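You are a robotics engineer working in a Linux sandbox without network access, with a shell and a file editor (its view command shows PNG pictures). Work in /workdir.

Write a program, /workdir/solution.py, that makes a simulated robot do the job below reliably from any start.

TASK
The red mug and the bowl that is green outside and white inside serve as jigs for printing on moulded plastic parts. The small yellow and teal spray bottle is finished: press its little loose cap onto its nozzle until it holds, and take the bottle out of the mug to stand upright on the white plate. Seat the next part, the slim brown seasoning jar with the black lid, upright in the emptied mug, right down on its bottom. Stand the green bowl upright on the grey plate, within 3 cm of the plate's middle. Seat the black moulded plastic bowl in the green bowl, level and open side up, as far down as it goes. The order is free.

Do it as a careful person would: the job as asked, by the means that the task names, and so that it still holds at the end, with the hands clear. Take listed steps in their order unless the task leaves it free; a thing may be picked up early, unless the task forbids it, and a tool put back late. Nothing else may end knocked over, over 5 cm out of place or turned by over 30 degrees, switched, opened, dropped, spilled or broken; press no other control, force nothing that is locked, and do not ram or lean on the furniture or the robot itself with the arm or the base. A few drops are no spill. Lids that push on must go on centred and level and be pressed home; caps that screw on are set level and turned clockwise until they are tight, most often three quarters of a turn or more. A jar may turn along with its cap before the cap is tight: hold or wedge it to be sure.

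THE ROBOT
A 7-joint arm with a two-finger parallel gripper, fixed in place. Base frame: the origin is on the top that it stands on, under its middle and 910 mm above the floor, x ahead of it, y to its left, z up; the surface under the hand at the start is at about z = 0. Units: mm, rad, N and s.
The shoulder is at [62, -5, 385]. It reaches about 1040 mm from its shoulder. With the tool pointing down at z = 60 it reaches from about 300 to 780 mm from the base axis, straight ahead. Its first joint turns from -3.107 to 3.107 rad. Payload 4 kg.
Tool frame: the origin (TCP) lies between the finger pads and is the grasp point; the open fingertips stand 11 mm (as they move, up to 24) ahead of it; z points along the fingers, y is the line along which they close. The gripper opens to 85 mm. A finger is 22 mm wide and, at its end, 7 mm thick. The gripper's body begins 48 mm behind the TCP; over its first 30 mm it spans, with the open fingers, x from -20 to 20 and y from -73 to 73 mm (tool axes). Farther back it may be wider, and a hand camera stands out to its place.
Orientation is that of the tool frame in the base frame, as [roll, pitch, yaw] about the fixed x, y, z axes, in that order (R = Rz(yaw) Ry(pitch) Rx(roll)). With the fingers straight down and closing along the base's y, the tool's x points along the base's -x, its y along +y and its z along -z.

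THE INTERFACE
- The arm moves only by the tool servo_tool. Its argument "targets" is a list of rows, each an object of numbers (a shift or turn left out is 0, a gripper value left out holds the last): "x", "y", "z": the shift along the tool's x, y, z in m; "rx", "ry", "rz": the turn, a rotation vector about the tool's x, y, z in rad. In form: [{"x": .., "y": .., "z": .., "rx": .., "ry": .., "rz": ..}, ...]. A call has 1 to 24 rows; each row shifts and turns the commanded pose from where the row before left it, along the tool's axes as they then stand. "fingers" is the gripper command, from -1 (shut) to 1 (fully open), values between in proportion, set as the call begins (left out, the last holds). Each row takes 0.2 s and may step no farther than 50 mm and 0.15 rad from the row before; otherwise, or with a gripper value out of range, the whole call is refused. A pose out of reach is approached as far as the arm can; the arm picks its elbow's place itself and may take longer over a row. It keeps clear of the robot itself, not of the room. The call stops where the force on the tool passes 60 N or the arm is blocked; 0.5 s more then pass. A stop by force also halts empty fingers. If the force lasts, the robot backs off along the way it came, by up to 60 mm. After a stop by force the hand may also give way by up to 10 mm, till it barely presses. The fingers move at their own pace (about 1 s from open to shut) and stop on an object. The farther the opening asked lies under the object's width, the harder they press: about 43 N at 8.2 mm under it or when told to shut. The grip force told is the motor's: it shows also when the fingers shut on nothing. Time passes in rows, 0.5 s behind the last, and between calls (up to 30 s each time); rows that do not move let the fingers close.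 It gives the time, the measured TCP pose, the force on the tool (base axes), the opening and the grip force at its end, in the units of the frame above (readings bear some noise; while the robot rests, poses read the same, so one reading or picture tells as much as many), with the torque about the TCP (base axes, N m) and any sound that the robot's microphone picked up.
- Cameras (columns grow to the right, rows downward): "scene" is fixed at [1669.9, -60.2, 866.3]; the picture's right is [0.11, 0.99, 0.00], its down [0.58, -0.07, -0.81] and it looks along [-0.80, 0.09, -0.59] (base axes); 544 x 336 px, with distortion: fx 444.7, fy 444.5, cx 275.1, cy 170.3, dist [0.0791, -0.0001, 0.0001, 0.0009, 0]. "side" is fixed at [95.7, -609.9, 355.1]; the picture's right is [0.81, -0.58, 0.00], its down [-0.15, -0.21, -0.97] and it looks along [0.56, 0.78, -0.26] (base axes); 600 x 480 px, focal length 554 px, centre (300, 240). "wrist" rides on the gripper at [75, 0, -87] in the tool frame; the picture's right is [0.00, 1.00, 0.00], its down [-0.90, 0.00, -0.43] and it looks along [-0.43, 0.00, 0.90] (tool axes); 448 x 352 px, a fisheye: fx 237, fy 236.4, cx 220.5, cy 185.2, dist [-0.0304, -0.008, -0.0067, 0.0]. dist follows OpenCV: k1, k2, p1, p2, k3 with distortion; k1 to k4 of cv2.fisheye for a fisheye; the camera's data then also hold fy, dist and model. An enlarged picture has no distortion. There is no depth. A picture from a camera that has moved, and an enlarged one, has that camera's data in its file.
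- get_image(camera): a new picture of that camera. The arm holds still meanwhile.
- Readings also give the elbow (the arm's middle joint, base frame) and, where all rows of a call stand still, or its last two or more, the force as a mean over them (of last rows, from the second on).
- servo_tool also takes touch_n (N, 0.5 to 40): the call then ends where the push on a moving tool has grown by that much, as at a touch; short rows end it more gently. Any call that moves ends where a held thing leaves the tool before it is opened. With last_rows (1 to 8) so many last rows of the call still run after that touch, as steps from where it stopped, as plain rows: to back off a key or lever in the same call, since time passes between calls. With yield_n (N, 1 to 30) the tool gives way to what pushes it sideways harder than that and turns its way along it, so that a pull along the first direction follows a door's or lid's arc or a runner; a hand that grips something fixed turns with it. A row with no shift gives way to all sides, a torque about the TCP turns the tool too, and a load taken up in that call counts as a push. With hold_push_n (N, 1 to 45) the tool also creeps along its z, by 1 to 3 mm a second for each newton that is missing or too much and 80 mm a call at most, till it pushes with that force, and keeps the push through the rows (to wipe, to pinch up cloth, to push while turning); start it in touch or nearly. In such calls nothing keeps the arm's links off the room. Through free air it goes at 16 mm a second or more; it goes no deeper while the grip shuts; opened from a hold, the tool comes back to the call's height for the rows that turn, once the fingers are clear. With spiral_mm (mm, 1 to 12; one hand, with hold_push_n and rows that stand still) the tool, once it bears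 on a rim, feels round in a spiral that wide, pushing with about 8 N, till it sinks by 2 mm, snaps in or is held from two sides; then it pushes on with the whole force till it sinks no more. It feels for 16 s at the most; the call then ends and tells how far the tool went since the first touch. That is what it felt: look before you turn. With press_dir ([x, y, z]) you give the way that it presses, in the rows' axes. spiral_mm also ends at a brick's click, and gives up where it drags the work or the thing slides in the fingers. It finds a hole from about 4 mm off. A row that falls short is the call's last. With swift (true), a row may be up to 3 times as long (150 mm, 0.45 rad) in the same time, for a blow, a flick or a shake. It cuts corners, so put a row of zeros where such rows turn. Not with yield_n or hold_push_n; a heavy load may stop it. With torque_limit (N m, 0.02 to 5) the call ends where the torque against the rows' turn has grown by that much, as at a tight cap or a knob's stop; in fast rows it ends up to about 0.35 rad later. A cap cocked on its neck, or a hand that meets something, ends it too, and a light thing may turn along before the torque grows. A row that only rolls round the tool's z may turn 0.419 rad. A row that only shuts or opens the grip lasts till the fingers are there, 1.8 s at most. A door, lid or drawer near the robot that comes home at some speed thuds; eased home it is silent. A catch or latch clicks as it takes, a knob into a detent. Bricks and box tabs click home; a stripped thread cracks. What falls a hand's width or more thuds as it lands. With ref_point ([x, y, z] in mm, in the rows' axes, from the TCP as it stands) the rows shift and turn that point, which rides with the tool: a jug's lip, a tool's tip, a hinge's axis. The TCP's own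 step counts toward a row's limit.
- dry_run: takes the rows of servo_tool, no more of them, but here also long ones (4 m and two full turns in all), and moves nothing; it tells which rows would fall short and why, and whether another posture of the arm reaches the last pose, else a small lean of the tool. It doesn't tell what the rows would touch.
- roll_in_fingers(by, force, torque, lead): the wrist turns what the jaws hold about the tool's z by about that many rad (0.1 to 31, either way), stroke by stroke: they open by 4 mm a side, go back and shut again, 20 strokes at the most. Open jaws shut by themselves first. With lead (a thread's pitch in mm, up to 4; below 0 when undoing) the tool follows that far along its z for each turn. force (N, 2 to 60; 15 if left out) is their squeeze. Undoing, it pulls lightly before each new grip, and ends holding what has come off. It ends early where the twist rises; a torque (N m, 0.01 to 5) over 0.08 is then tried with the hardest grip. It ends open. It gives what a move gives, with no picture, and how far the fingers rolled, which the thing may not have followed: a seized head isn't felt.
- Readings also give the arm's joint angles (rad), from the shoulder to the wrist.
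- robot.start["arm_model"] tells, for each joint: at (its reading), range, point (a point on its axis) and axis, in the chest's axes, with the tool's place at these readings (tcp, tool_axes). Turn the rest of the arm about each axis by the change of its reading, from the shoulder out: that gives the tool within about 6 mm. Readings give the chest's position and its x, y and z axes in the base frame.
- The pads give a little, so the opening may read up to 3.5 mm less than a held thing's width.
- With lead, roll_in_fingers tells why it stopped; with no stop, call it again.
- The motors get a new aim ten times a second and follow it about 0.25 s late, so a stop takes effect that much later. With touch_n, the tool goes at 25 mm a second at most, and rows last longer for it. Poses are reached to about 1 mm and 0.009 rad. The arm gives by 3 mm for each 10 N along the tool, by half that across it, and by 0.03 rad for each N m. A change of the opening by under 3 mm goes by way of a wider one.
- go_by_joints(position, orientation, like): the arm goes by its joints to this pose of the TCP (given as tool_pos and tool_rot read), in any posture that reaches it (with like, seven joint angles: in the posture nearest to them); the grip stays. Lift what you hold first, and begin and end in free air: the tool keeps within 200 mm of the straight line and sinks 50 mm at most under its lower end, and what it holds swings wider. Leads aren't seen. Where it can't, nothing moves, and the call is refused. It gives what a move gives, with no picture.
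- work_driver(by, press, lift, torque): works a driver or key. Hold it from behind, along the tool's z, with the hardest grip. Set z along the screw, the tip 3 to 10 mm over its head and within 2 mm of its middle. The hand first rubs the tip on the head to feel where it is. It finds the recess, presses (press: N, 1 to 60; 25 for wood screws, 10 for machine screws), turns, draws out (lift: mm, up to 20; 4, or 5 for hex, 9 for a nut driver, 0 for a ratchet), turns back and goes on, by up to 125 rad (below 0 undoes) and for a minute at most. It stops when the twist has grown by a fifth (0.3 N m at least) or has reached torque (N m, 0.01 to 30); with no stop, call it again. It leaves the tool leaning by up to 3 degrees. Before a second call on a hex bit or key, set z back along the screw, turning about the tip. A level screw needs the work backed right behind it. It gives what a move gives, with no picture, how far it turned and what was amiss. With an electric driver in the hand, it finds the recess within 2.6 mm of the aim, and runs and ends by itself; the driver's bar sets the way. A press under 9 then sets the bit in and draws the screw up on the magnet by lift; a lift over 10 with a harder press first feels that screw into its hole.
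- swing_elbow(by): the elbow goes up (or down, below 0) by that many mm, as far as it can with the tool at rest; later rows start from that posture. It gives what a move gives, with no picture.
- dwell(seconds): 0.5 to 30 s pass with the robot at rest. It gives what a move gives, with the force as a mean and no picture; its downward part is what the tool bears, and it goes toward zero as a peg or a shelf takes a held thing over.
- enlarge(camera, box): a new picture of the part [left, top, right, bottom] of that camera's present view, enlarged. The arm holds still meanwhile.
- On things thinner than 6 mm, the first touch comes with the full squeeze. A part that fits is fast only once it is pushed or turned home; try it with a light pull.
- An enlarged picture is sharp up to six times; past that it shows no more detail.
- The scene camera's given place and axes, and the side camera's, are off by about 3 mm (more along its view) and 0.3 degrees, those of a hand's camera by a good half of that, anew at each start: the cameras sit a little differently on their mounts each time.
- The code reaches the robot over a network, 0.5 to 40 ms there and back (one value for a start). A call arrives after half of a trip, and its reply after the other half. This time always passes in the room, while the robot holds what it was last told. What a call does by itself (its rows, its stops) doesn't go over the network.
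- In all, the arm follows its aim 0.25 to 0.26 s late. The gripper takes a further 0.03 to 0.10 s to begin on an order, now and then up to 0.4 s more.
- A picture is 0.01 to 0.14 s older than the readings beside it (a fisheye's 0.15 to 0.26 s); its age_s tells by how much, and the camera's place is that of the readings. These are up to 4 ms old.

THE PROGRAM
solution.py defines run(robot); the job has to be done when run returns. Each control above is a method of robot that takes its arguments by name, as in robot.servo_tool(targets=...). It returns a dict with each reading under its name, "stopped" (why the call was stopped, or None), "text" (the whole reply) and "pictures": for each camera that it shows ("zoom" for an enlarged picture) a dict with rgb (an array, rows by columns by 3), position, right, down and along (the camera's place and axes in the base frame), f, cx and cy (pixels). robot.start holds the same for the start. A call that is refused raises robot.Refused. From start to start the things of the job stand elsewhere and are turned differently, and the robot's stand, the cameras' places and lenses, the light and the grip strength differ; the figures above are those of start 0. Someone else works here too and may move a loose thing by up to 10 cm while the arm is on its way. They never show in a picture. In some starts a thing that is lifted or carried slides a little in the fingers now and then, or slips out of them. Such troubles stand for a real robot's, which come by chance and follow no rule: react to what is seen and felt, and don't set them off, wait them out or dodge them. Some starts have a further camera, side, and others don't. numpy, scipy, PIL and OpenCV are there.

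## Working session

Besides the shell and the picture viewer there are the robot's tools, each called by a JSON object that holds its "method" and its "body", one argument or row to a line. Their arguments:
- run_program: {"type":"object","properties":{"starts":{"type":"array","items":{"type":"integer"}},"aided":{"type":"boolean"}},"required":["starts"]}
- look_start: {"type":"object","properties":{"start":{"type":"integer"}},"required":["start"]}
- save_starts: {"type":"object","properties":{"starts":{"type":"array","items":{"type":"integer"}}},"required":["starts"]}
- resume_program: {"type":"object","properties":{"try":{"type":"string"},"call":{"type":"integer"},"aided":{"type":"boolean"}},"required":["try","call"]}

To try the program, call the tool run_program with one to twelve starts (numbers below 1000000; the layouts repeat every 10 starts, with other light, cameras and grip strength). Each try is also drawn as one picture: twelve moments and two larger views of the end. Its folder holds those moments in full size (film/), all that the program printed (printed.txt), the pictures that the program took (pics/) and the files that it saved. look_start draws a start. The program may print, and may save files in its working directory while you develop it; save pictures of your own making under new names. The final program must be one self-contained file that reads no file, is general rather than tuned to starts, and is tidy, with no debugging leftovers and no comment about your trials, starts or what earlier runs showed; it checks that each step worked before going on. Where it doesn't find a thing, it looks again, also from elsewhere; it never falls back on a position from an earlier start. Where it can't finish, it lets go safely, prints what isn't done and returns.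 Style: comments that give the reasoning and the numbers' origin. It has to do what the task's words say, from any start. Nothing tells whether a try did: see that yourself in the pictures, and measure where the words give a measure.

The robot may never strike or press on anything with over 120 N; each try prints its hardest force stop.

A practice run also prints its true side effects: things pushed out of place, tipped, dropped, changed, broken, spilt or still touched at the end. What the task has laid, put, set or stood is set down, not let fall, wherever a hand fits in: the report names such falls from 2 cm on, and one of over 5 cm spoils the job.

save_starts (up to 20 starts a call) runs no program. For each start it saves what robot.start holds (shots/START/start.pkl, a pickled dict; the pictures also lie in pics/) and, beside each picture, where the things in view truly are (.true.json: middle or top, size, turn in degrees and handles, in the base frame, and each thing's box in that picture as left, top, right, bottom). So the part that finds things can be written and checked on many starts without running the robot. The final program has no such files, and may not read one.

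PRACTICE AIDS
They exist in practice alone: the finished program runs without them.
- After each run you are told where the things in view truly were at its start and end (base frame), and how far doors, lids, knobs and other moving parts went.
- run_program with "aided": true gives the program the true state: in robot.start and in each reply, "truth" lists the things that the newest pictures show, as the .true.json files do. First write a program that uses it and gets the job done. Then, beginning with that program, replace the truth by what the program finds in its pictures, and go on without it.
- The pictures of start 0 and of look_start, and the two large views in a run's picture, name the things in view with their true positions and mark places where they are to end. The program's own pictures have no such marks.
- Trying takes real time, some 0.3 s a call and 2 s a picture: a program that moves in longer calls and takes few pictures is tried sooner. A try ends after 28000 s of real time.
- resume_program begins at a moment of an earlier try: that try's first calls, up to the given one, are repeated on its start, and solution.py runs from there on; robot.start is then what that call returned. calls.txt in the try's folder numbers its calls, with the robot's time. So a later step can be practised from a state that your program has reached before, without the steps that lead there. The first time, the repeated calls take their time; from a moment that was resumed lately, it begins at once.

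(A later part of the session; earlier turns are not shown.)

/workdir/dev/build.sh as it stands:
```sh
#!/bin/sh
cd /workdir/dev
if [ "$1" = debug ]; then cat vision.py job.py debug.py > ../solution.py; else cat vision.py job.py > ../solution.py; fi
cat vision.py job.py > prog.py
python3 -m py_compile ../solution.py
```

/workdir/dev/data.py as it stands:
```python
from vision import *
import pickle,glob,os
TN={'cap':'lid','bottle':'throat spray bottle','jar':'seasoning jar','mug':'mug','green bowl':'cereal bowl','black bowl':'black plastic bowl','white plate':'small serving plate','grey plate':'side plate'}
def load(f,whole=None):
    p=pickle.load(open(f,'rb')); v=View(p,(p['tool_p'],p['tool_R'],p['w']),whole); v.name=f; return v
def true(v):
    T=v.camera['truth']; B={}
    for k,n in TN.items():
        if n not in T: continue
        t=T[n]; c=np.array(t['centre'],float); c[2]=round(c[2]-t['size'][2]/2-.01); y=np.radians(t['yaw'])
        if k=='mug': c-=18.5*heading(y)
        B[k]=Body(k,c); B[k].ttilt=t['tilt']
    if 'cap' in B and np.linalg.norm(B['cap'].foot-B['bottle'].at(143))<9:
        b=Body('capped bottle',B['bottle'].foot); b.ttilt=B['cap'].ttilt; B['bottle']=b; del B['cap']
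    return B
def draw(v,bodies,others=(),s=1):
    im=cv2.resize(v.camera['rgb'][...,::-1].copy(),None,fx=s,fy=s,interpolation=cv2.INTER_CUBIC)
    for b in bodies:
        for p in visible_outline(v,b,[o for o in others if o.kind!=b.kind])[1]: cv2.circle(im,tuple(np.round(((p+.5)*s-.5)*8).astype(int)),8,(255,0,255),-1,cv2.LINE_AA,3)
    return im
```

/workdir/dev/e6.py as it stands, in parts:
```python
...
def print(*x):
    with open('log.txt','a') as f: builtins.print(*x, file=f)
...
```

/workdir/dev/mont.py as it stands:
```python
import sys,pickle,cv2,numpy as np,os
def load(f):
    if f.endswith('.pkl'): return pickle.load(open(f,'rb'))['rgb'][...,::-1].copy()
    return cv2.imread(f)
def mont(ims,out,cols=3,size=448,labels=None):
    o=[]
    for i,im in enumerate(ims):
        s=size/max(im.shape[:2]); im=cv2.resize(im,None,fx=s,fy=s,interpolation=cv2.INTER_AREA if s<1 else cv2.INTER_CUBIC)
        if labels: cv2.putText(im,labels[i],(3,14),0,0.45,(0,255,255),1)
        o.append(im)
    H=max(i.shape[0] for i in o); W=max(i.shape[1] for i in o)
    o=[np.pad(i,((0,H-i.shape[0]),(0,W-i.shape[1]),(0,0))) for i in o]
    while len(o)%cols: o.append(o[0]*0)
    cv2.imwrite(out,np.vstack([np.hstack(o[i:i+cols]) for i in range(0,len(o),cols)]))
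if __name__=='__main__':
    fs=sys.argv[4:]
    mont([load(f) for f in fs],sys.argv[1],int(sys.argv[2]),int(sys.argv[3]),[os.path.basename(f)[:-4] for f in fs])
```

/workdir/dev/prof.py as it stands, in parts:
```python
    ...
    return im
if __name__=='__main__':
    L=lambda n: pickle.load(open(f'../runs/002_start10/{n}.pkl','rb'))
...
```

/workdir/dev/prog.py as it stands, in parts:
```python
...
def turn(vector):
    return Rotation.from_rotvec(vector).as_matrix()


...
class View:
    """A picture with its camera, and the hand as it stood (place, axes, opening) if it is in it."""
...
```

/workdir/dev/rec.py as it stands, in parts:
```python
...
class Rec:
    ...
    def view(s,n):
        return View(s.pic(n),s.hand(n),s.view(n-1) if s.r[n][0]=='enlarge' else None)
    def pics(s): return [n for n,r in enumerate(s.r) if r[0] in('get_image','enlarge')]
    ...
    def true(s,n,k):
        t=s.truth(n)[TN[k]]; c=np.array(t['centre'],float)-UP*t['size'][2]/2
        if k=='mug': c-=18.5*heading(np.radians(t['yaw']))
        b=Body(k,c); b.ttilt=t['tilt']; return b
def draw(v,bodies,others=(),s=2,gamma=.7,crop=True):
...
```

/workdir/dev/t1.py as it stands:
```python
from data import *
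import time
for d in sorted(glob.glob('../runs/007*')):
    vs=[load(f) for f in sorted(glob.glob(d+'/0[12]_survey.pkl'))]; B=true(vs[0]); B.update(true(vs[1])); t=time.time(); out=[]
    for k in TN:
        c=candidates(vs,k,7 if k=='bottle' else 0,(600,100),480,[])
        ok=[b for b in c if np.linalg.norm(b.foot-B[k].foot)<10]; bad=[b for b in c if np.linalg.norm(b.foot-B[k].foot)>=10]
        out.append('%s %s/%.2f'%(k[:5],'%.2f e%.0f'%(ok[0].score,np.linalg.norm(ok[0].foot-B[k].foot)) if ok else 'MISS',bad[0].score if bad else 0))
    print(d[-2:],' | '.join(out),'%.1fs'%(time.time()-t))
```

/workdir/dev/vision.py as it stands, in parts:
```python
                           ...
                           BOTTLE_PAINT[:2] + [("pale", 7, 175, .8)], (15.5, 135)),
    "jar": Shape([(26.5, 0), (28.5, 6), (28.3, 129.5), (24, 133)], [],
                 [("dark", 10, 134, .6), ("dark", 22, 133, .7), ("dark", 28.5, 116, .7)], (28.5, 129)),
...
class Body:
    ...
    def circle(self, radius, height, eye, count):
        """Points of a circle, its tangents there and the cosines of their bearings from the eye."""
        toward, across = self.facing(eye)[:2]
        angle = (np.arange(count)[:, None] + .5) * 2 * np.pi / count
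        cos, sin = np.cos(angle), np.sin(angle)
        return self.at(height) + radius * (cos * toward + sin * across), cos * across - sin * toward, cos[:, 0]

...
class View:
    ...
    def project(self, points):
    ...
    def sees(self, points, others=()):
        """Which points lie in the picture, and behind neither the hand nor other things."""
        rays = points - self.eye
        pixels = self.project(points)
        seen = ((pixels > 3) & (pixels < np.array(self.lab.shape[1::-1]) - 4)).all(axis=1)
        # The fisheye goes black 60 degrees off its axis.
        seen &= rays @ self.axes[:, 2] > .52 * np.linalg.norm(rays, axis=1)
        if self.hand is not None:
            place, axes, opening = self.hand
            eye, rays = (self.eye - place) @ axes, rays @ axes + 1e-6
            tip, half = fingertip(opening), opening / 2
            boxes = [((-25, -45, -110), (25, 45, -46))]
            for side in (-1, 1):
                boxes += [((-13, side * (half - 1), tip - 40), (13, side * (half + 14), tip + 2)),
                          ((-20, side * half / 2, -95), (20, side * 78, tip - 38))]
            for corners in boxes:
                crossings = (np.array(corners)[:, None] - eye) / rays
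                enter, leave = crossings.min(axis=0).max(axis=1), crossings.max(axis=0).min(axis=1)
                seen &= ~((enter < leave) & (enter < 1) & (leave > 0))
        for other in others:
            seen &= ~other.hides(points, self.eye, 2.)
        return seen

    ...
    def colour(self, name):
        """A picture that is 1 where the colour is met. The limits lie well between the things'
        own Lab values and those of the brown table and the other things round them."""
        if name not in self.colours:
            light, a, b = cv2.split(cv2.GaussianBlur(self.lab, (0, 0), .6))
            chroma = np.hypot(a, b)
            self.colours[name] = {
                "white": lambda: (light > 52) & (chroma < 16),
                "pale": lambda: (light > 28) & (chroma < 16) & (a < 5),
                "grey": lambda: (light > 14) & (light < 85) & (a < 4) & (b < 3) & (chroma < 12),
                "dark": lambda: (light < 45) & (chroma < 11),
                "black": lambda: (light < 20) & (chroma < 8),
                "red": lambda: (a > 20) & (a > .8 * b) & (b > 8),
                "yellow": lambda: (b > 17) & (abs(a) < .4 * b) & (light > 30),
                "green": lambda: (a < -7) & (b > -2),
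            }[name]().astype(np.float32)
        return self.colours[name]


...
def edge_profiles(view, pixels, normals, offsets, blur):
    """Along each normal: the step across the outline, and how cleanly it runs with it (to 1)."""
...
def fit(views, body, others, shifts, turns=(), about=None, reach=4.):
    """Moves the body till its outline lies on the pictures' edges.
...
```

```bash
cd /workdir; for s in 50 56 58; do echo == $s; grep -v 'MOVED' runs/010_start$s/log.txt | awk '/transfer .jar/{f=1} f' | grep -v '\. servo [0-9]*  \[' | cut -c1-190 | head -24; done
```

```text
== 50
166 transfer 'jar' 'mug'
166   pick 'jar' 'mug'
166     plan_grip <jar [584.4  89.2   7. ] tilt 0.0 sc 0.58 ERR [2.4 1.2 7. ] ttilt 0> <jar [681.9 -69.8   7. ] tilt 0.0 sc 0.00 ERR [  99.9 -157.8    7. ] ttilt 0> None -> (array([ 0.2, -1.
166     approach 'jar'
169       . servo 1 {'fingers': 1.0} [584.5  87.9 214.4] F [-0.7, 0.3, -1.5] T [-0.04, -0.02, 0.03] w 85.0  
171       recognise 'white plate' -> <white plate [465.5 -73.9   0. ] tilt 0.0 sc 0.98 ERR [ 1.5  0.1 -0.5] ttilt 0>
171       recognise 'mug' -> <mug [681.1 -69.3   0. ] tilt 0.0 sc 0.93 ERR [ 2.5 -0.8 -0.5] ttilt 0>
171       recognise 'jar' -> <jar [582.3  88.4   0. ] tilt 0.0 sc 0.59 ERR [0.3 0.4 0. ] ttilt 0>
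175       recognise 'jar' -> <jar [581.2  87.6   0. ] tilt 0.0 sc 0.61 ERR [-0.8 -0.4  0. ] ttilt 0>
177       . servo 13 {'touch_n': 6} [581.3  87.5 116.1] F [-0.1, 0.0, 1.1] T [0.01, -0.01, 0.02] w 85.0  
179       recognise 'jar' -> <jar [577.7  89.6   0. ] tilt 0.0 sc 0.52 ERR [-4.3  1.6  0. ] ttilt 0>
180     approach -> True
181     . servo 1 {'fingers': -1.0} [581.3  87.6 117.5] F [-0.1, -0.9, 0.1] T [-0.02, -0.02, -0.03] w 55.9  
181   bring_over 'mug' np.float64(18.0)
186     measure_held -> <jar [615.3 -53.6 144.6] tilt 2.2 sc 0.00 ERR [ 0.8  1.5 11.6] ttilt 0> inhand [ -0.7  -2.4 106.2] axis [1.8 1.2]
186     recognise 'mug' -> <mug [681.3 -67.6   0. ] tilt 0.0 sc 0.91 ERR [ 2.6  0.9 -0.5] ttilt 0>
189     measure_held -> <jar [679.3 -68.5 109.3] tilt 1.8 sc 0.00 ERR [1.3 0.8 8.2] ttilt 2> inhand [ -1.7  -2.8 108.8] axis [3.4 1.7]
189     recognise 'mug' -> <mug [681.5 -68.1   0. ] tilt 0.0 sc 0.89 ERR [ 2.8  0.4 -0.5] ttilt 0>
189   set_down array([681.3, -67.6,   7. ]) np.float64(98.3)
193     . servo 18 {'touch_n': 4} [676.  -66.7 125.7] F [0.4, 0.0, -0.7] T [-0.02, 0.01, 0.03] w 55.9  
194     . servo 17 {'touch_n': 4} [676.9 -67.6 125.7] F [0.3, 0.0, 0.9] T [0.06, 0.04, 0.01] w 55.9 stopped in row 4: the force on the tool changed by as much a 
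195   set_down -> False
195   bring_over 'mug' np.float64(18.0)
200     measure_held -> <jar [615.4 -56.9 143. ] tilt 1.3 sc 0.00 ERR [ 3.1  0.4 18.9] ttilt 3> inhand [ 1.3 -1.2 98.2] axis [2.9 0.5]
== 56
160 transfer 'jar' 'mug'
160   pick 'jar' 'mug'
160     plan_grip <jar [542.3 265.4   0. ] tilt 0.0 sc 0.73 ERR [ 0.3 -0.6  0. ] ttilt 0> <jar [731.1 -20.2   7. ] tilt 0.0 sc 0.00 ERR [ 189.1 -286.2    7. ] ttilt 0> None -> (array([ 0.5, 
160     approach 'jar'
163       . servo 1 {'fingers': 1.0} [541.3 262.3 212.6] F [-0.7, 0.7, -0.3] T [-0.02, -0.01, 0.05] w 85.2  
165       recognise 'jar' -> <jar [542.4 265.7   0. ] tilt 0.0 sc 0.70 ERR [ 0.4 -0.3  0. ] ttilt 0>
169       recognise 'jar' -> <jar [541.6 265.1   0. ] tilt 0.0 sc 0.74 ERR [-0.4 -0.9  0. ] ttilt 0>
171       . servo 13 {'touch_n': 6} [542.6 265.7 117.2] F [0.2, -0.8, 0.9] T [0.03, -0.01, -0.01] w 85.2  
173       recognise 'jar' -> <jar [542.3 265.4   0. ] tilt 0.0 sc 0.76 ERR [ 0.3 -0.6  0. ] ttilt 0>
177     approach -> True
178     . servo 1 {'fingers': -1.0} [540.9 265.  117.7] F [-0.4, 0.0, 0.1] T [-0.04, -0.01, -0.01] w 55.9  
178   bring_over 'mug' np.float64(18.0)
183     measure_held -> <jar [660.7 -19.  144.4] tilt 2.4 sc 0.00 ERR [ 1.1 -0.2 13.3] ttilt 0> inhand [ -0.   -1.3 104.6] axis [2.  1.2]
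183     recognise 'mug' -> <mug [730.9 -20.3   0. ] tilt 0.0 sc 0.93 ERR [ 0.9 -0.8 -0.5] ttilt 0>
186     measure_held -> <jar [733.3 -20.4 123.5] tilt 1.0 sc 0.00 ERR [ 1.2 -0.3 23.4] ttilt 2> inhand [ 2.   0.4 94.3] axis [0.9 0.6]
186     recognise 'mug' -> <mug [731.4 -20.2   0. ] tilt 0.0 sc 0.93 ERR [ 1.4 -0.7 -0.5] ttilt 0>
186   set_down array([730.9, -20.3,   7. ]) np.float64(98.3)
190     . servo 18 {'touch_n': 4} [725.7 -18.2 124.7] F [-0.3, 0.0, 0.2] T [0.02, 0.08, 0.0] w 55.9 stopped in row 17: the force on the tool changed by as much  
191   set_down -> False
191   bring_over 'mug' np.float64(18.0)
196     measure_held -> <jar [662.3 -21.3 136. ] tilt 0.2 sc 0.00 ERR [ 2.1 -0.3 27. ] ttilt 1> inhand [ 2.5  0.2 91.2] axis [0.6 0.5]
196     recognise 'mug' -> <mug [730.8 -19.8   0. ] tilt 0.0 sc 0.93 ERR [ 0.1 -1.3 -0.5] ttilt 0>
199     measure_held -> <jar [731.6 -17.9 114.2] tilt 0.3 sc 0.00 ERR [ 1.9  0.1 27.1] ttilt 1> inhand [ 2.  -0.3 90.5] axis [0.9 0.8]
199     recognise 'mug' -> <mug [730.  -20.4   0. ] tilt 0.0 sc 0.91 ERR [-0.7 -1.9 -0.5] ttilt 0>
== 58
140 transfer 'jar' 'mug'
140   pick 'jar' 'mug'
140     plan_grip <jar [530.5 178.    0. ] tilt 0.0 sc 0.60 ERR [-0.5  2.   0. ] ttilt 0> <jar [680.  -19.1   7. ] tilt 0.0 sc 0.00 ERR [ 149.  -195.1    7. ] ttilt 0> None -> (array([ 0.3, 
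140     approach 'jar'
143       . servo 1 {'fingers': 1.0} [531.3 177.7 214.8] F [-0.3, -0.2, 0.6] T [0.02, -0.02, 0.0] w 85.3  
145       recognise 'white plate' -> <white plate [509.8  10.1   0. ] tilt 0.0 sc 0.96 ERR [-0.2  0.1 -0.5] ttilt 0>
145       recognise 'mug' -> <mug [678.4 -20.    0. ] tilt 0.0 sc 0.94 ERR [ 0.8 -2.5 -0.5] ttilt 0>
145       recognise 'jar' -> <jar [530.  175.3   0. ] tilt 0.0 sc 0.74 ERR [-1.  -0.7  0. ] ttilt 0>
149       recognise 'jar' -> <jar [528.9 174.8   0. ] tilt 0.0 sc 0.75 ERR [-2.1 -1.2  0. ] ttilt 0>
151       . servo 13 {'touch_n': 6} [528.2 174.  116.8] F [0.0, -0.3, 0.5] T [0.03, 0.0, 0.02] w 85.3  
153       recognise 'jar' -> <jar [531.6 175.3   0. ] tilt 0.0 sc 0.59 ERR [ 0.6 -0.7  0. ] ttilt 0>
154     approach -> True
155     . servo 1 {'fingers': -1.0} [529.1 174.8 117.2] F [0.5, -0.1, 0.2] T [-0.02, 0.03, -0.01] w 56.7  
155   bring_over 'mug' np.float64(18.0)
160     measure_held -> <jar [614.1 -19.2 137.3] tilt 1.4 sc 0.00 ERR [1.3 0.  4.3] ttilt 0> inhand [  2.6  -0.4 113. ] axis [1.1 0.9]
160     recognise 'mug' -> <mug [679.3 -18.    0. ] tilt 0.0 sc 0.91 ERR [ 1.7 -0.5 -0.5] ttilt 0>
163     measure_held -> <jar [679.5 -17.8 114. ] tilt 0.1 sc 0.00 ERR [ 1.5 -0.9  5. ] ttilt 1> inhand [  2.8  -0.5 111.6] axis [1.1 1. ]
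163     recognise 'mug' -> <mug [679.9 -17.9   0. ] tilt 0.0 sc 0.96 ERR [ 2.2 -0.4 -0.5] ttilt 0>
163   set_down array([679.3, -18. ,   7. ]) np.float64(98.3)
167     . servo 18 {'touch_n': 4} [674.6 -15.9 129. ] F [-0.2, 0.5, -0.3] T [0.02, -0.04, -0.03] w 56.2  
168     . servo 17 {'touch_n': 4} [674.5 -15.9 129. ] F [-0.7, -0.2, -0.1] T [0.02, 0.04, 0.01] w 56.2 stopped in row 3: the force on the tool changed by as much a 
169   set_down -> False
169   bring_over 'mug' np.float64(18.0)
174     measure_held -> <jar [606.8 -18.3 129.4] tilt 0.4 sc 0.00 ERR [0.7 0.1 7.4] ttilt 1> inhand [ -1.1  -0.4 114.7] axis [1.  0.5]
```

```bash
cd /workdir/dev && cat > v1.py <<'E'
from rec import *
ims=[];L=[]
for d,ns in (('010_start50',(179,186,189)),('010_start56',(173,183,186)),('010_start58',(153,160,163))):
    R=Rec(d)
    for n in ns:
        m=max(p for p in R.pics() if p<=n and R.r[p][0]=='get_image')
        v=R.view(m); b=R.true(m,'jar')
        ims.append(draw(v,[b],s=2,gamma=.55,crop=False)[200:,150:750]); L.append('%s %d'%(d,m))
mont(ims,'/tmp/a.png',3,600,L)
E
python3 v1.py
```

```text
(no output)
```

View /tmp/a.png

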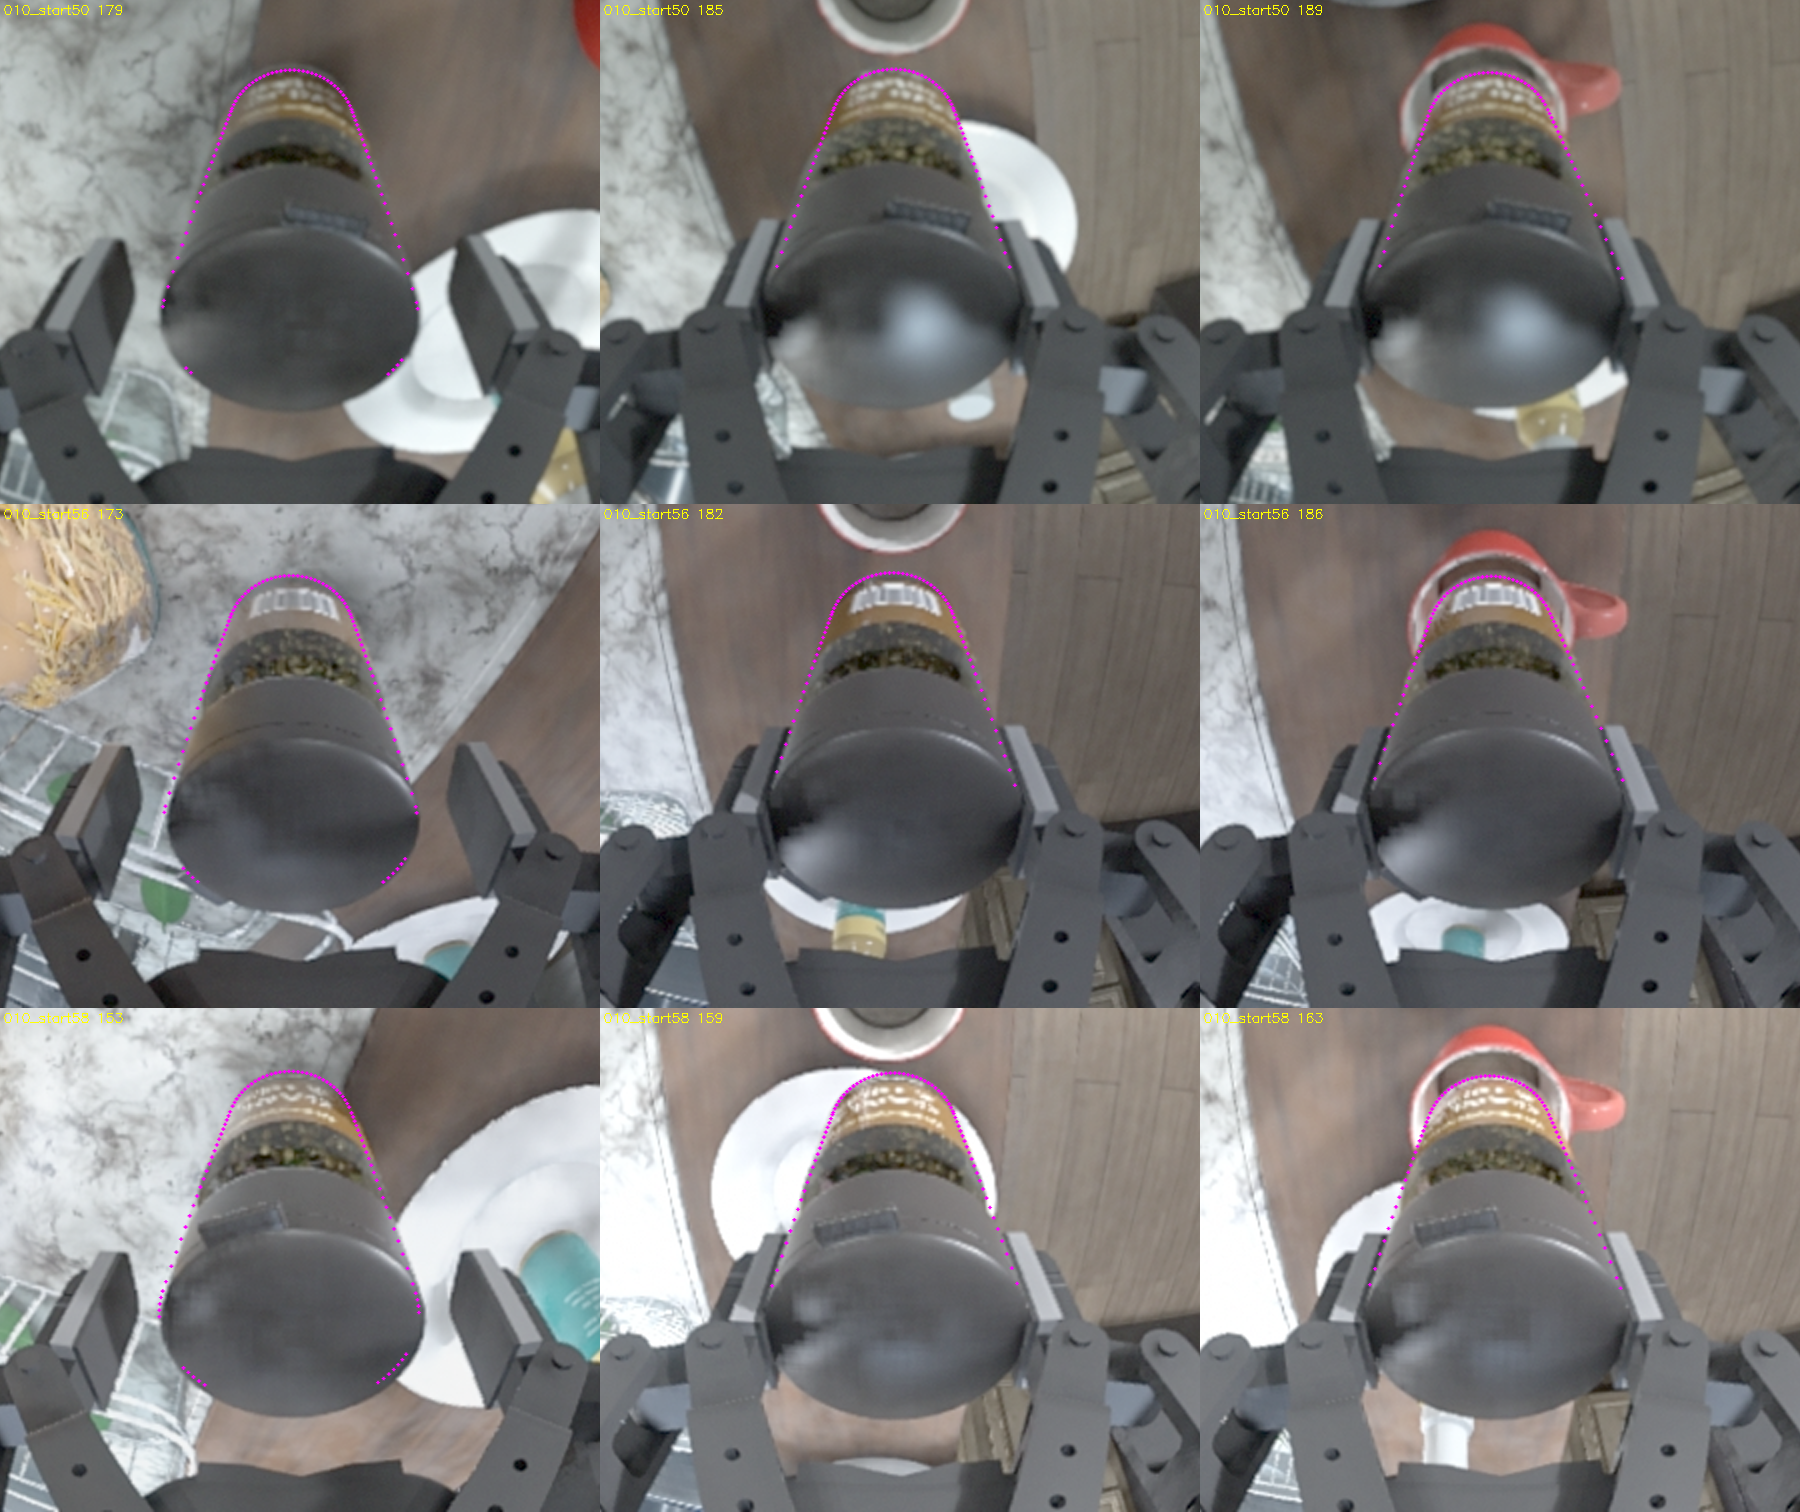

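```bash
cd /workdir/dev && python3 - <<'E'
import re
s=open('vision.py').read()
s=s.replace("boxes = [((-25, -45, -110), (25, 45, -46))]","boxes = [((-20, -45, -110), (20, 45, -53))]")
s=s.replace("((-20, side * half / 2, -95), (20, side * 78, tip - 38))]","((-20, side * .7 * half, -95), (20, side * 78, tip - 38))]")
open('vision.py','w').write(s)
E
./build.sh debug; cat > v2.py <<'E'
from rec import *
import matplotlib; 
E
cat > v2.py <<'E'
from rec import *
import data
V=[]
for d,ns in (('010_start50',(175,179,186)),('010_start56',(169,173,183)),('010_start58',(149,153,160))):
    R=Rec(d)
    for n in ns:
        m=max(p for p in R.pics() if p<=n and R.r[p][0]=='get_image')
        V.append((R.view(m),R.true(m,'jar')))
for v,b in V:
    b=fit([v],b,[],[(3,0,0),(0,3,0)],reach=3)
    hs=np.arange(20,134,.5); S=[]
    for h in hs:
        p,t,c=b.circle(28.4,h,v.eye,60); k=c>.6; p,t=p[k],t[k]
        px=v.project(p); al=v.project(p+.2*t)-px; nr=al[:,::-1]*(1,-1)/np.linalg.norm(al,axis=1,keepdims=True)
        st,cl=edge_profiles(v,px,nr,np.array([0.]),1.); S.append((np.clip(cl,0,1).mean(),st.mean()))
    S=np.array(S); m=S[:,0]*S[:,1]**.5; pk=[i for i in range(1,len(hs)-1) if m[i]>m[i-1] and m[i]>=m[i+1] and S[i,0]>.3]
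    print('%.2f'%b.score,[(hs[i].item(),round(S[i,0].item(),2),round(S[i,1].item())) for i in pk])
E
python3 v2.py
```

```text
0.57 [(63.5, 0.73, 10), (81.5, 0.47, 6), (82.5, 0.46, 6), (121.0, 0.41, 5), (123.0, 0.38, 5), (126.0, 0.41, 5)]
0.70 [(42.5, 0.48, 8), (46.0, 0.49, 9), (61.0, 0.83, 13), (83.5, 0.4, 5), (97.0, 0.43, 6), (125.0, 0.34, 5), (127.5, 0.39, 5)]
0.61 [(41.5, 0.33, 10), (46.0, 0.36, 8), (49.0, 0.35, 8), (58.5, 0.64, 12), (59.5, 0.64, 12), (125.5, 0.35, 5), (129.0, 0.38, 5)]
0.73 [(69.5, 0.86, 14), (88.0, 0.42, 7), (89.5, 0.41, 7), (90.5, 0.41, 7), (105.0, 0.4, 8), (106.5, 0.41, 7), (124.0, 0.33, 5)]
0.78 [(21.5, 0.68, 16), (53.5, 0.48, 11), (70.5, 0.84, 14), (104.0, 0.45, 8), (106.0, 0.43, 6), (130.5, 0.56, 8)]
0.68 [(20.5, 0.75, 27), (51.0, 0.45, 19), (69.0, 0.86, 18), (89.5, 0.32, 6), (102.5, 0.41, 6), (128.5, 0.41, 6), (131.5, 0.46, 6)]
0.75 [(25.0, 0.31, 10), (30.5, 0.34, 9), (32.5, 0.33, 9), (35.5, 0.3, 9), (38.0, 0.33, 10), (39.0, 0.32, 10), (60.0, 0.92, 23), (83.5, 0.31, 7), (98.0, 0.47, 11), (126.0, 0.52, 8)]
0.71 [(28.5, 0.41, 12), (33.0, 0.31, 11), (37.0, 0.39, 11), (45.0, 0.46, 10), (57.5, 0.92, 21), (82.0, 0.3, 6), (96.0, 0.61, 11), (125.5, 0.51, 8), (128.0, 0.41, 6)]
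0.65 [(25.5, 0.72, 21), (44.5, 0.36, 16), (53.5, 0.43, 19), (58.5, 0.35, 12), (61.0, 0.42, 16), (74.0, 0.87, 27), (95.0, 0.53, 9), (107.0, 0.57, 14), (133.0, 0.56, 10)]
```

```bash
cd /workdir/dev && ls ../runs/007_start20/*.pkl | xargs -n1 basename | tr '\n' ' '; cat cal.py | head -80
```

```text
01_survey.pkl 02_survey.pkl 03_cap_far.pkl 04_cap_near.pkl 04_cap_z.pkl 05_cap_held.pkl 06_nozzle.pkl 06_nozzle_z.pkl 07_capped.pkl 08_bottle_far.pkl 09_bottle_near.pkl 09_bottle_z.pkl 10_bottle_held.pkl 11_white.pkl 12_white.pkl 13_bottle_set.pkl 14_jar_far.pkl 15_jar_near.pkl 15_jar_z.pkl 16_jar_held.pkl 17_mug.pkl 18_mug.pkl 19_jar_set.pkl 20_green_far.pkl 20_green_z.pkl 21_green_near.pkl 22_green_held.pkl 22_green_held_z.pkl 23_grey.pkl 24_green_set.pkl 24_green_set_z.pkl 25_black_far.pkl 25_black_z.pkl 26_black_near.pkl 27_black_held.pkl 27_black_held_z.pkl 28_green.pkl 29_black_set.pkl 29_black_set_z.pkl 30_end.pkl 31_end.pkl from data import *
import vision, sys
np.set_printoptions(precision=2,suppress=True,linewidth=200)
runs=sorted(glob.glob('../runs/007*'))
views=[]
for si,d in enumerate(runs):
    whole=load(d+'/02_survey.pkl')
    for f in sorted(glob.glob(d+'/*.pkl')):
        if 'held_z' in f or '21/01' in f: continue
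        views.append((si,f))
P={}  # name -> value
def val(k): return P.get(k,0.)
SH0={k:(s.profile.copy(),np.array(s.lines,float).reshape(-1,2)) for k,s in SHAPES.items()}
def sigma(k):
    return {'mt':1.5,'mr':.003,'px':1.,'xy':.35,'pr':1.5,'ln':1.5,'ov':1.}[k[0]]
for it,win in enumerate((3.5,2.5,2.)):
    for k,s in SHAPES.items():
        pr=SH0[k][0]+[[val(('pr',k,i,0)),val(('pr',k,i,1))] for i in range(len(SH0[k][0]))]
        for i in range(1,len(pr)): pr[i,1]=max(pr[i,1],pr[i-1,1]+.05)
        ln=[(r+val(('ln',k,i,0)),z+val(('ln',k,i,1))) for i,(r,z) in enumerate(SH0[k][1])]
        SHAPES[k]=Shape(pr,ln,s.paint,s.mark)
    idx={}; blocks=[]; res={}
    for si,f in views:
        p=pickle.load(open(f,'rb')); R=p['tool_R']; z=int(f.endswith('_z.pkl'))
        mt=np.array([val(('mt',si,i)) for i in range(3)]); Q=turn(R@np.array([val(('mr',si,i)) for i in range(3)]))
        p['position']=p['position']+R@mt
        for a in('right','down','along'): p[a]=Q@p[a]
        p['cx']+=val(('px',z,0)); p['cy']+=val(('px',z,1))
        v=View(p,(p['tool_p'],R,p['w'])); B=true(v)
        for k,b in B.items():
            if TN[k]==p['held'] or b.ttilt>0 or (b.kind=='capped bottle' and p['held']) : continue
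            key=(si,k,tuple(b.foot.round())); yaw=np.radians(p['truth'][TN[k]]['yaw'])
            b=Body(b.kind,b.foot+[val(('xy',key,i)) for i in range(3)])
            oth=[o for kk,o in B.items() if kk!=k]
            pts,px,n,share=visible_outline(v,b,oth)
            if len(pts)<15 or share<.3: continue
            sc=v.pixels_per_mm(pts.mean(0)); span=max(2.,win*sc); off=np.arange(-span-1,span+1.1,.25)
            step,clean=edge_profiles(v,px,n,off,1.)
            peak=(step>=np.roll(step,1,1))&(step>np.roll(step,-1,1)); merit=peak*np.clip(clean,0,1)*step**.8*np.exp(-(off/span)**2)
            i=np.arange(len(pts)); j=merit[:,1:-1].argmax(1)+1; miss=off[j]; w=np.clip(clean[i,j],0,1)*(merit[i,j]>0)
            if w.mean()<.35: continue
            def J(m): return ((v.project(pts+.01*m)-px)*n).sum(1)/.01
            cols={}
            for a in range(3):
                cols[('mt',si,a)]=J(-R[:,a]); cols[('mr',si,a)]=J(-.01*np.cross(R[:,a],pts-v.eye))*100; cols[('xy',key,a)]=J(np.eye(3)[a])
            for a in range(2): cols[('px',z,a)]=n[:,a]
            rel=pts-b.foot; r=np.hypot(rel[:,0],rel[:,1]); e=rel*[1,1,0]/r[:,None]; h=rel[:,2]; Jr,Jz=J(e),J(UP)
            online=np.zeros(len(pts),bool)
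            for li,(lr,lz) in enumerate(b.shape.lines):
                m=(abs(r-lr)<.02)&(abs(h-lz)<.02); online|=m; cols[('ln',b.kind,li,0)]=Jr*m; cols[('ln',b.kind,li,1)]=Jz*m
            pr=b.shape.profile
            for vi in range(len(pr)):
                wt=np.interp(h,pr[:,1],np.eye(len(pr))[vi])*~online
                cols[('pr',b.kind,vi,0)]=Jr*wt; cols[('pr',b.kind,vi,1)]=Jz*wt
            th=np.arctan2(e[:,1],e[:,0])-yaw
            ov=np.array([np.cos(2*th),np.sin(2*th),np.cos(th),np.sin(th)])
            for a in range(4):
                cols[('ov',k,a)]=Jr*ov[a]; miss=miss-Jr*ov[a]*val(('ov',k,a))
            sig=.4+.3*sc; w=w/(1+(miss/(1.5*sig))**2)**2/sig**2*min(1,15/len(pts))
            res.setdefault(b.kind,[]).append(np.sqrt((w*miss**2).sum()/w.sum())/sc)
            A=np.column_stack(list(cols.values())); ii=[idx.setdefault(c,len(idx)) for c in cols]
            blocks.append((ii,A.T@(w[:,None]*A),A.T@(w*miss)))
    H=np.zeros((len(idx),)*2); g=np.zeros(len(idx))
    for ii,h,b in blocks: H[np.ix_(ii,ii)]+=h; g[ii]+=b
    for c,i in idx.items(): H[i,i]+=1/sigma(c)**2; g[i]-=val(c)/sigma(c)**2
    d=np.linalg.solve(H,g); sd=np.sqrt(np.diag(np.linalg.inv(H)))
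    for c,i in idx.items(): P[c]=val(c)+d[i]
    print(it,{k:round(float(np.median(v)),2) for k,v in res.items()})
print('px',[round(val(('px',z,a)),2) for z in(0,1) for a in(0,1)])
for si in range(len(runs)): print(runs[si][-2:],np.array([val(('mt',si,i)) for i in range(3)]),np.degrees([val(('mr',si,i)) for i in range(3)]))
for k in SHAPES:
    print(k,[(round(r+val(('pr',k,i,0)),1).item(),round(z+val(('pr',k,i,1)),1).item()) for i,(r,z) in enumerate(SH0[k][0])],'lines',[(round(r+val(('ln',k,i,0)),1).item(),round(z+val(('ln',k,i,1)),1).item()) for i,(r,z) in enumerate(SH0[k][1])],'oval',np.array([val(('ov',k,a)) for a in range(4)]))
    print('     sd',[(round(sd[idx[('pr',k,i,0)]],1).item(),round(sd[idx[('pr',k,i,1)]],1).item()) for i in range(len(SH0[k][0]))])
pickle.dump(P,open('cal.pkl','wb'))
```

```bash
cd /workdir/dev && cat > v3.py <<'E'
from data import *
np.set_printoptions(precision=1,suppress=True,linewidth=200)
P=pickle.load(open('cal.pkl','rb')); runs=sorted(glob.glob('../runs/007*'))
def cview(si,f):
    p=pickle.load(open(f,'rb')); R=p['tool_R']
    mt=np.array([P.get(('mt',si,i),0) for i in range(3)]); Q=turn(R@np.array([P.get(('mr',si,i),0) for i in range(3)]))
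    p['position']=p['position']+R@mt
    for a in('right','down','along'): p[a]=Q@p[a]
    return View(p,(p['tool_p'],R,p['w']))
if __name__=='__main__':
  for si,d in enumerate(runs):
    print(d[-2:],np.array([P.get(('mt',si,i),0) for i in range(3)]))
    for nm in('15_jar_near','16_jar_held'):
        v=cview(si,d+'/%s.pkl'%nm); b=true(v)['jar']
        hs=np.arange(40,136,.5); S=[]
        for h in hs:
            p,t,c=b.circle(28.4,h,v.eye,60); k=c>.6; p,t=p[k],t[k]
            px=v.project(p); al=v.project(p+.2*t)-px; nr=al[:,::-1]*(1,-1)/np.linalg.norm(al,axis=1,keepdims=True)
            st,cl=edge_profiles(v,px,nr,np.array([0.]),1.); S.append((np.clip(cl,0,1).mean(),st.mean()))
        S=np.array(S); m=S[:,0]*S[:,1]**.5; pk=[i for i in range(3,len(hs)-3) if m[i]==m[i-3:i+4].max() and S[i,0]>.35]
        print('   ',nm,b.ttilt,[(hs[i].item(),round(S[i,0].item(),2),round(S[i,1].item())) for i in pk])
E
python3 v3.py
```

```text
20 [-0.3  0.2  0.9]
    15_jar_near 0 [(47.5, 0.35, 9), (62.0, 0.83, 18), (81.0, 0.52, 7), (99.5, 0.38, 9), (126.5, 0.54, 9)]
    16_jar_held 0 [(54.0, 0.42, 11), (66.5, 0.9, 25), (88.0, 0.48, 8), (101.5, 0.54, 9), (121.0, 0.4, 5), (128.5, 0.66, 9), (132.0, 0.37, 7)]
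21 [ 0.4  0.7 -1. ]
    15_jar_near 0 [(61.5, 0.79, 24), (99.0, 0.49, 7), (125.5, 0.39, 6), (131.0, 0.39, 6)]
    16_jar_held 0 [(65.5, 0.87, 22), (101.0, 0.51, 9), (130.5, 0.42, 5)]
23 [-0.3 -0.7 -0.2]
    15_jar_near 0 [(42.5, 0.45, 15), (64.0, 0.88, 29), (84.5, 0.72, 10), (101.5, 0.67, 10), (125.5, 0.54, 7), (132.5, 0.48, 7)]
    16_jar_held 1 [(53.0, 0.57, 17), (67.5, 0.88, 23), (89.0, 0.48, 7), (102.0, 0.56, 10), (130.5, 0.38, 6)]
24 [0.7 0.6 0.1]
    15_jar_near 0 [(49.0, 0.65, 20), (72.5, 0.84, 24), (91.5, 0.52, 8), (106.0, 0.62, 9), (130.5, 0.57, 8)]
    16_jar_held 0 [(53.0, 0.38, 14), (69.5, 0.91, 28), (91.0, 0.5, 6), (103.5, 0.6, 11), (129.0, 0.39, 6), (131.5, 0.52, 7)]
25 [1.7 0.4 0.4]
    15_jar_near 0 [(68.0, 0.91, 26), (102.5, 0.43, 9), (124.5, 0.48, 6)]
    16_jar_held 2 [(56.0, 0.37, 7), (69.5, 0.89, 22), (107.0, 0.36, 6)]
26 [0.1 1.1 1.8]
    15_jar_near 0 [(58.0, 0.86, 26), (78.5, 0.42, 6), (96.5, 0.44, 7), (122.5, 0.45, 6), (130.5, 0.44, 6)]
    16_jar_held 1 [(66.0, 0.9, 24), (128.5, 0.37, 5), (132.0, 0.38, 6)]
27 [-0.  1.  1.]
    15_jar_near 0 [(70.0, 0.82, 25), (106.5, 0.36, 9)]
    16_jar_held 0 [(52.0, 0.43, 10), (69.0, 0.96, 27), (88.5, 0.4, 5), (102.5, 0.54, 12), (129.5, 0.51, 7)]
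28 [-0.2 -0.8  0.4]
    15_jar_near 0 [(57.0, 0.86, 14), (78.0, 0.62, 7)]
    16_jar_held 0 [(47.5, 0.42, 7), (67.5, 0.84, 13), (101.5, 0.4, 8), (105.0, 0.43, 6)]
```

```bash
cd /workdir/dev && grep -rhi "left\|slip" ../runs/009*/log.txt ../runs/009*/printed.txt 2>/dev/null | cut -c1-260 | sort | uniq -c | sort -rn | head -5
python3 - <<'E'
from rec import *
R=Rec('010_start51')
for n in (44,47): print({k:v for k,v in R.r[n][2].items() if k not in('truth','pictures')})
E
python3 t1.py; python3 t3.py | grep -i jar
python3 - <<'E'
s=open('vision.py').read()
s=s.replace("""(28.3, 129.5), (24, 133)], [],""","""(28.3, 129.5), (24, 133)], [(28.4, 67.5), (28.4, 102.5)],""")
s=s.replace('''"pale": lambda: (light > 28) & (chroma < 16) & (a < 5),''','''"pale": lambda: (light > 14) & (chroma < 16) & (a < 2.5 + .04 * light),''')
open('vision.py','w').write(s)
E
./build.sh debug; python3 t1.py; python3 t3.py | grep -i 'jar\|cap'
```

```text
      1 move [820.8  36.8 159. ] err [-101.3  204.7    1.2] rot [0.01  0.007 0.641] F [ 0.7 -2.8 -0.2] w 0.0 stopped in row 3: the held thing left the tool; the commanded pose is   inhand [ 44. -56. 120.] tilt 0
      1    !!! SLID black plastic bowl [  0. -50. 116.] [ 44. -56. 120.] 1 0 0.0 stopped in row 3: the held thing left the tool; the commanded pose is now the measured one [719.5 241.5 160.2]
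{'stopped': "stopped in row 17: the force on the tool changed by as much as was asked; the commanded pose now lies on the row's line, as far along as the tool got", 'text': "t: 107.8\ntool_pos: [678.2, -19.6, 185.4]\ntool_rot: [-3.133, -0.003, 0.005]\nft_force: [0.0, -0.2, 0.7]\ntorque: [-0.01, -0.02, 0.0]\ngripper_width: 23.9\ngrasp_force: 36.8\njoint angles: [-0.037, 0.93, 0.003, 1.108, -0.014, 1.1, 0.051]\nelbow: [400.4, -16.5, 637.9]\njoints allow a turn about the tool's z of: [3.665, -3.491]\nchest position: [-0.0, -0.0, 384.7]\nchest axes: [[1.0, 0.0, 0.0], [0.0, 1.0, 0.0], [0.0, 0.0, 1.0]]\nstopped in row 17: the force on the tool changed by as much as was asked; the commanded pose now lies on the row's line, as far along as the tool got", 't': 107.8, 'tool_pos': [678.2, -19.6, 185.4], 'tool_rot': [-3.133, -0.003, 0.005], 'ft_force': [0.0, -0.2, 0.7], 'torque': [-0.01, -0.02, 0.0], 'gripper_width': 23.9, 'grasp_force': 36.8, 'joint angles': [-0.037, 0.93, 0.003, 1.108, -0.014, 1.1, 0.051], 'elbow': [400.4, -16.5, 637.9], "joints allow a turn about the tool's z of": [3.665, -3.491], 'chest position': [-0.0, -0.0, 384.7], 'chest axes': [[1.0, 0.0, 0.0], [0.0, 1.0, 0.0], [0.0, 0.0, 1.0]], 'stopped in row 17': "the force on the tool changed by as much as was asked; the commanded pose now lies on the row's line, as far along as the tool got"}
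{'stopped': None, 'text': 't: 113.9\ntool_pos: [678.1, -19.0, 189.2]\ntool_rot: [-3.136, -0.007, 0.003]\nft_force: [-0.3, 0.1, -1.7]\nmean force: [-0.28, 0.07, -1.72]\ntorque: [0.03, -0.01, -0.02]\ngripper_width: 23.9\ngrasp_force: 37.0\njoint angles: [-0.033, 0.922, 0.007, 1.112, -0.01, 1.101, 0.045]\nelbow: [393.2, -17.0, 638.3]\nchest position: [-0.0, -0.0, 384.7]\nchest axes: [[1.0, 0.0, 0.0], [0.0, 1.0, 0.0], [0.0, 0.0, 1.0]]', 't': 113.9, 'tool_pos': [678.1, -19.0, 189.2], 'tool_rot': [-3.136, -0.007, 0.003], 'ft_force': [-0.3, 0.1, -1.7], 'mean force': [-0.28, 0.07, -1.72], 'torque': [0.03, -0.01, -0.02], 'gripper_width': 23.9, 'grasp_force': 37.0, 'joint angles': [-0.033, 0.922, 0.007, 1.112, -0.01, 1.101, 0.045], 'elbow': [393.2, -17.0, 638.3], 'chest position': [-0.0, -0.0, 384.7], 'chest axes': [[1.0, 0.0, 0.0], [0.0, 1.0, 0.0], [0.0, 0.0, 1.0]]}
20 cap 0.89 e3/0.36 | bottl 0.57 e2/0.14 | jar 0.68 e2/0.29 | mug 0.74 e4/0.10 | green 0.92 e5/0.30 | black 0.90 e4/0.45 | white 0.98 e2/0.45 | grey  0.95 e4/0.36 7.5s
21 cap 0.47 e2/0.59 | bottl 0.58 e3/0.17 | jar 0.59 e1/0.25 | mug 0.66 e3/0.54 | green MISS/0.94 | black 0.67 e3/0.71 | white 0.89 e3/0.59 | grey  0.54 e4/0.84 7.8s
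23 cap 0.86 e3/0.27 | bottl 0.57 e2/0.13 | jar 0.74 e2/0.18 | mug 0.75 e3/0.12 | green 0.91 e2/0.40 | black 0.88 e2/0.43 | white 0.98 e2/0.38 | grey  0.93 e4/0.36 7.6s
24 cap 0.85 e3/0.41 | bottl 0.59 e2/0.27 | jar 0.64 e2/0.20 | mug 0.80 e4/0.05 | green 0.94 e6/0.48 | black 0.84 e3/0.37 | white 0.97 e2/0.45 | grey  0.96 e5/0.45 7.7s
25 cap 0.88 e4/0.42 | bottl 0.58 e3/0.26 | jar 0.71 e2/0.32 | mug 0.79 e3/0.04 | green 0.93 e4/0.41 | black 0.88 e4/0.44 | white 0.98 e4/0.40 | grey  0.95 e4/0.34 7.8s
26 cap 0.80 e6/0.47 | bottl 0.59 e4/0.12 | jar 0.75 e1/0.24 | mug 0.78 e3/0.04 | green MISS/0.92 | black 0.93 e6/0.51 | white 0.97 e0/0.44 | grey  0.90 e8/0.43 7.8s
27 cap 0.89 e4/0.40 | bottl 0.60 e1/0.24 | jar 0.63 e0/0.20 | mug 0.77 e2/0.04 | green 0.94 e6/0.38 | black 0.87 e4/0.43 | white 0.98 e0/0.36 | grey  0.95 e6/0.39 8.2s
28 cap 0.91 e2/0.35 | bottl 0.58 e2/0.14 | jar 0.58 e2/0.17 | mug 0.77 e1/0.04 | green 0.89 e2/0.40 | black 0.86 e3/0.37 | white 0.98 e2/0.47 | grey  0.91 e2/0.39 8.1s
jar_far      x [ 1.1  1.1  1.4 -0.2  0.8  0.2  1.   3.1] y [-0.6 -3.5 -1.9 -0.8 -1.9 -0.4 -0.8 -0.7] mean [ 1.1 -1.3] score 0.61 0.74
jar_near     x [ 0.3  2.7  1.7 -0.7 -1.   1.4 -2.5  2.3] y [-0.4 -2.5  0.4 -1.  -1.6 -1.  -2.4  0.1] mean [ 0.5 -1.1] score 0.64 0.72
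jar_z        x [-1.1  0.7  0.1 -1.5 -1.9  0.4 -3.3  0.4] y [-0.2 -2.  -0.4 -0.6 -1.  -0.6 -1.6  0.6] mean [-0.8 -0.7] score 0.69 0.81
20 cap 0.89 e3/0.43 | bottl 0.57 e2/0.14 | jar 0.67 e2/0.26 | mug 0.74 e4/0.10 | green 0.92 e5/0.30 | black 0.90 e4/0.45 | white 0.98 e2/0.45 | grey  0.95 e4/0.36 8.4s
21 cap 0.47 e2/0.64 | bottl 0.58 e3/0.17 | jar 0.59 e2/0.24 | mug 0.66 e3/0.54 | green MISS/0.94 | black 0.67 e3/0.71 | white 0.89 e3/0.59 | grey  0.54 e4/0.84 8.3s
23 cap 0.86 e3/0.47 | bottl 0.57 e2/0.13 | jar 0.72 e1/0.23 | mug 0.75 e3/0.12 | green 0.91 e2/0.40 | black 0.88 e2/0.43 | white 0.98 e2/0.38 | grey  0.93 e4/0.36 8.0s
24 cap 0.85 e3/0.41 | bottl 0.59 e2/0.27 | jar 0.59 e2/0.19 | mug 0.80 e4/0.05 | green 0.94 e6/0.48 | black 0.84 e3/0.37 | white 0.97 e2/0.45 | grey  0.96 e5/0.45 8.6s
25 cap 0.88 e4/0.42 | bottl 0.58 e3/0.26 | jar 0.67 e3/0.27 | mug 0.79 e3/0.04 | green 0.93 e4/0.46 | black 0.88 e4/0.44 | white 0.98 e4/0.40 | grey  0.95 e4/0.34 8.4s
26 cap 0.80 e6/0.47 | bottl 0.59 e4/0.12 | jar 0.73 e2/0.32 | mug 0.78 e3/0.04 | green MISS/0.92 | black 0.93 e6/0.51 | white 0.97 e0/0.44 | grey  0.90 e8/0.43 9.0s
27 cap 0.89 e4/0.40 | bottl 0.60 e1/0.24 | jar 0.65 e1/0.22 | mug 0.77 e2/0.04 | green 0.94 e6/0.48 | black 0.87 e4/0.43 | white 0.98 e0/0.36 | grey  0.95 e6/0.39 8.3s
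28 cap 0.91 e2/0.35 | bottl 0.58 e2/0.15 | jar 0.55 e2/0.22 | mug 0.77 e1/0.04 | green 0.89 e2/0.40 | black 0.86 e3/0.37 | white 0.98 e2/0.47 | grey  0.91 e2/0.39 8.7s
cap_near     x [ 1.9  3.4  1.6  1.1 -1.3  0.2  1.5  2.2] y [ 1.2 -2.5  1.1 -2.2 -1.  -0.7 -1.7 -1.2] mean [ 1.3 -0.9] score 0.94 0.96
cap_z        x [ 0.8  2.4  1.1  0.5 -1.5 -0.5  0.9  1.9] y [ 0.7 -2.6  1.6 -1.9 -0.8  0.  -1.1 -1.7] mean [ 0.7 -0.7] score 0.95 0.97
capped       x [ 0.3  1.1  0.6 -0.4 -0.1 -1.   0.3] y [-1.7 -1.6 -1.3 -2.3 -0.4 -0.2 -1.1] mean [ 0.1 -1.2] score 0.63 0.84
jar_far      x [ 1.1  0.8  1.2 -0.8  0.7  0.6  1.1  3. ] y [-0.6 -3.5 -2.  -0.7 -2.  -0.4 -0.8 -0.6] mean [ 1.  -1.3] score 0.58 0.72
jar_near     x [ 1.1  1.5  1.2 -0.9 -1.   1.6 -0.6  2.3] y [-0.3 -2.4  0.3 -1.  -1.6 -1.  -2.5  0. ] mean [ 0.6 -1.1] score 0.64 0.73
jar_z        x [ 0.3  0.6  0.8 -1.5 -1.8  1.4 -1.4  1.1] y [ 0.2 -2.  -0.6 -0.7 -1.  -0.9 -1.   0.6] mean [-0.1 -0.7] score 0.71 0.81
```

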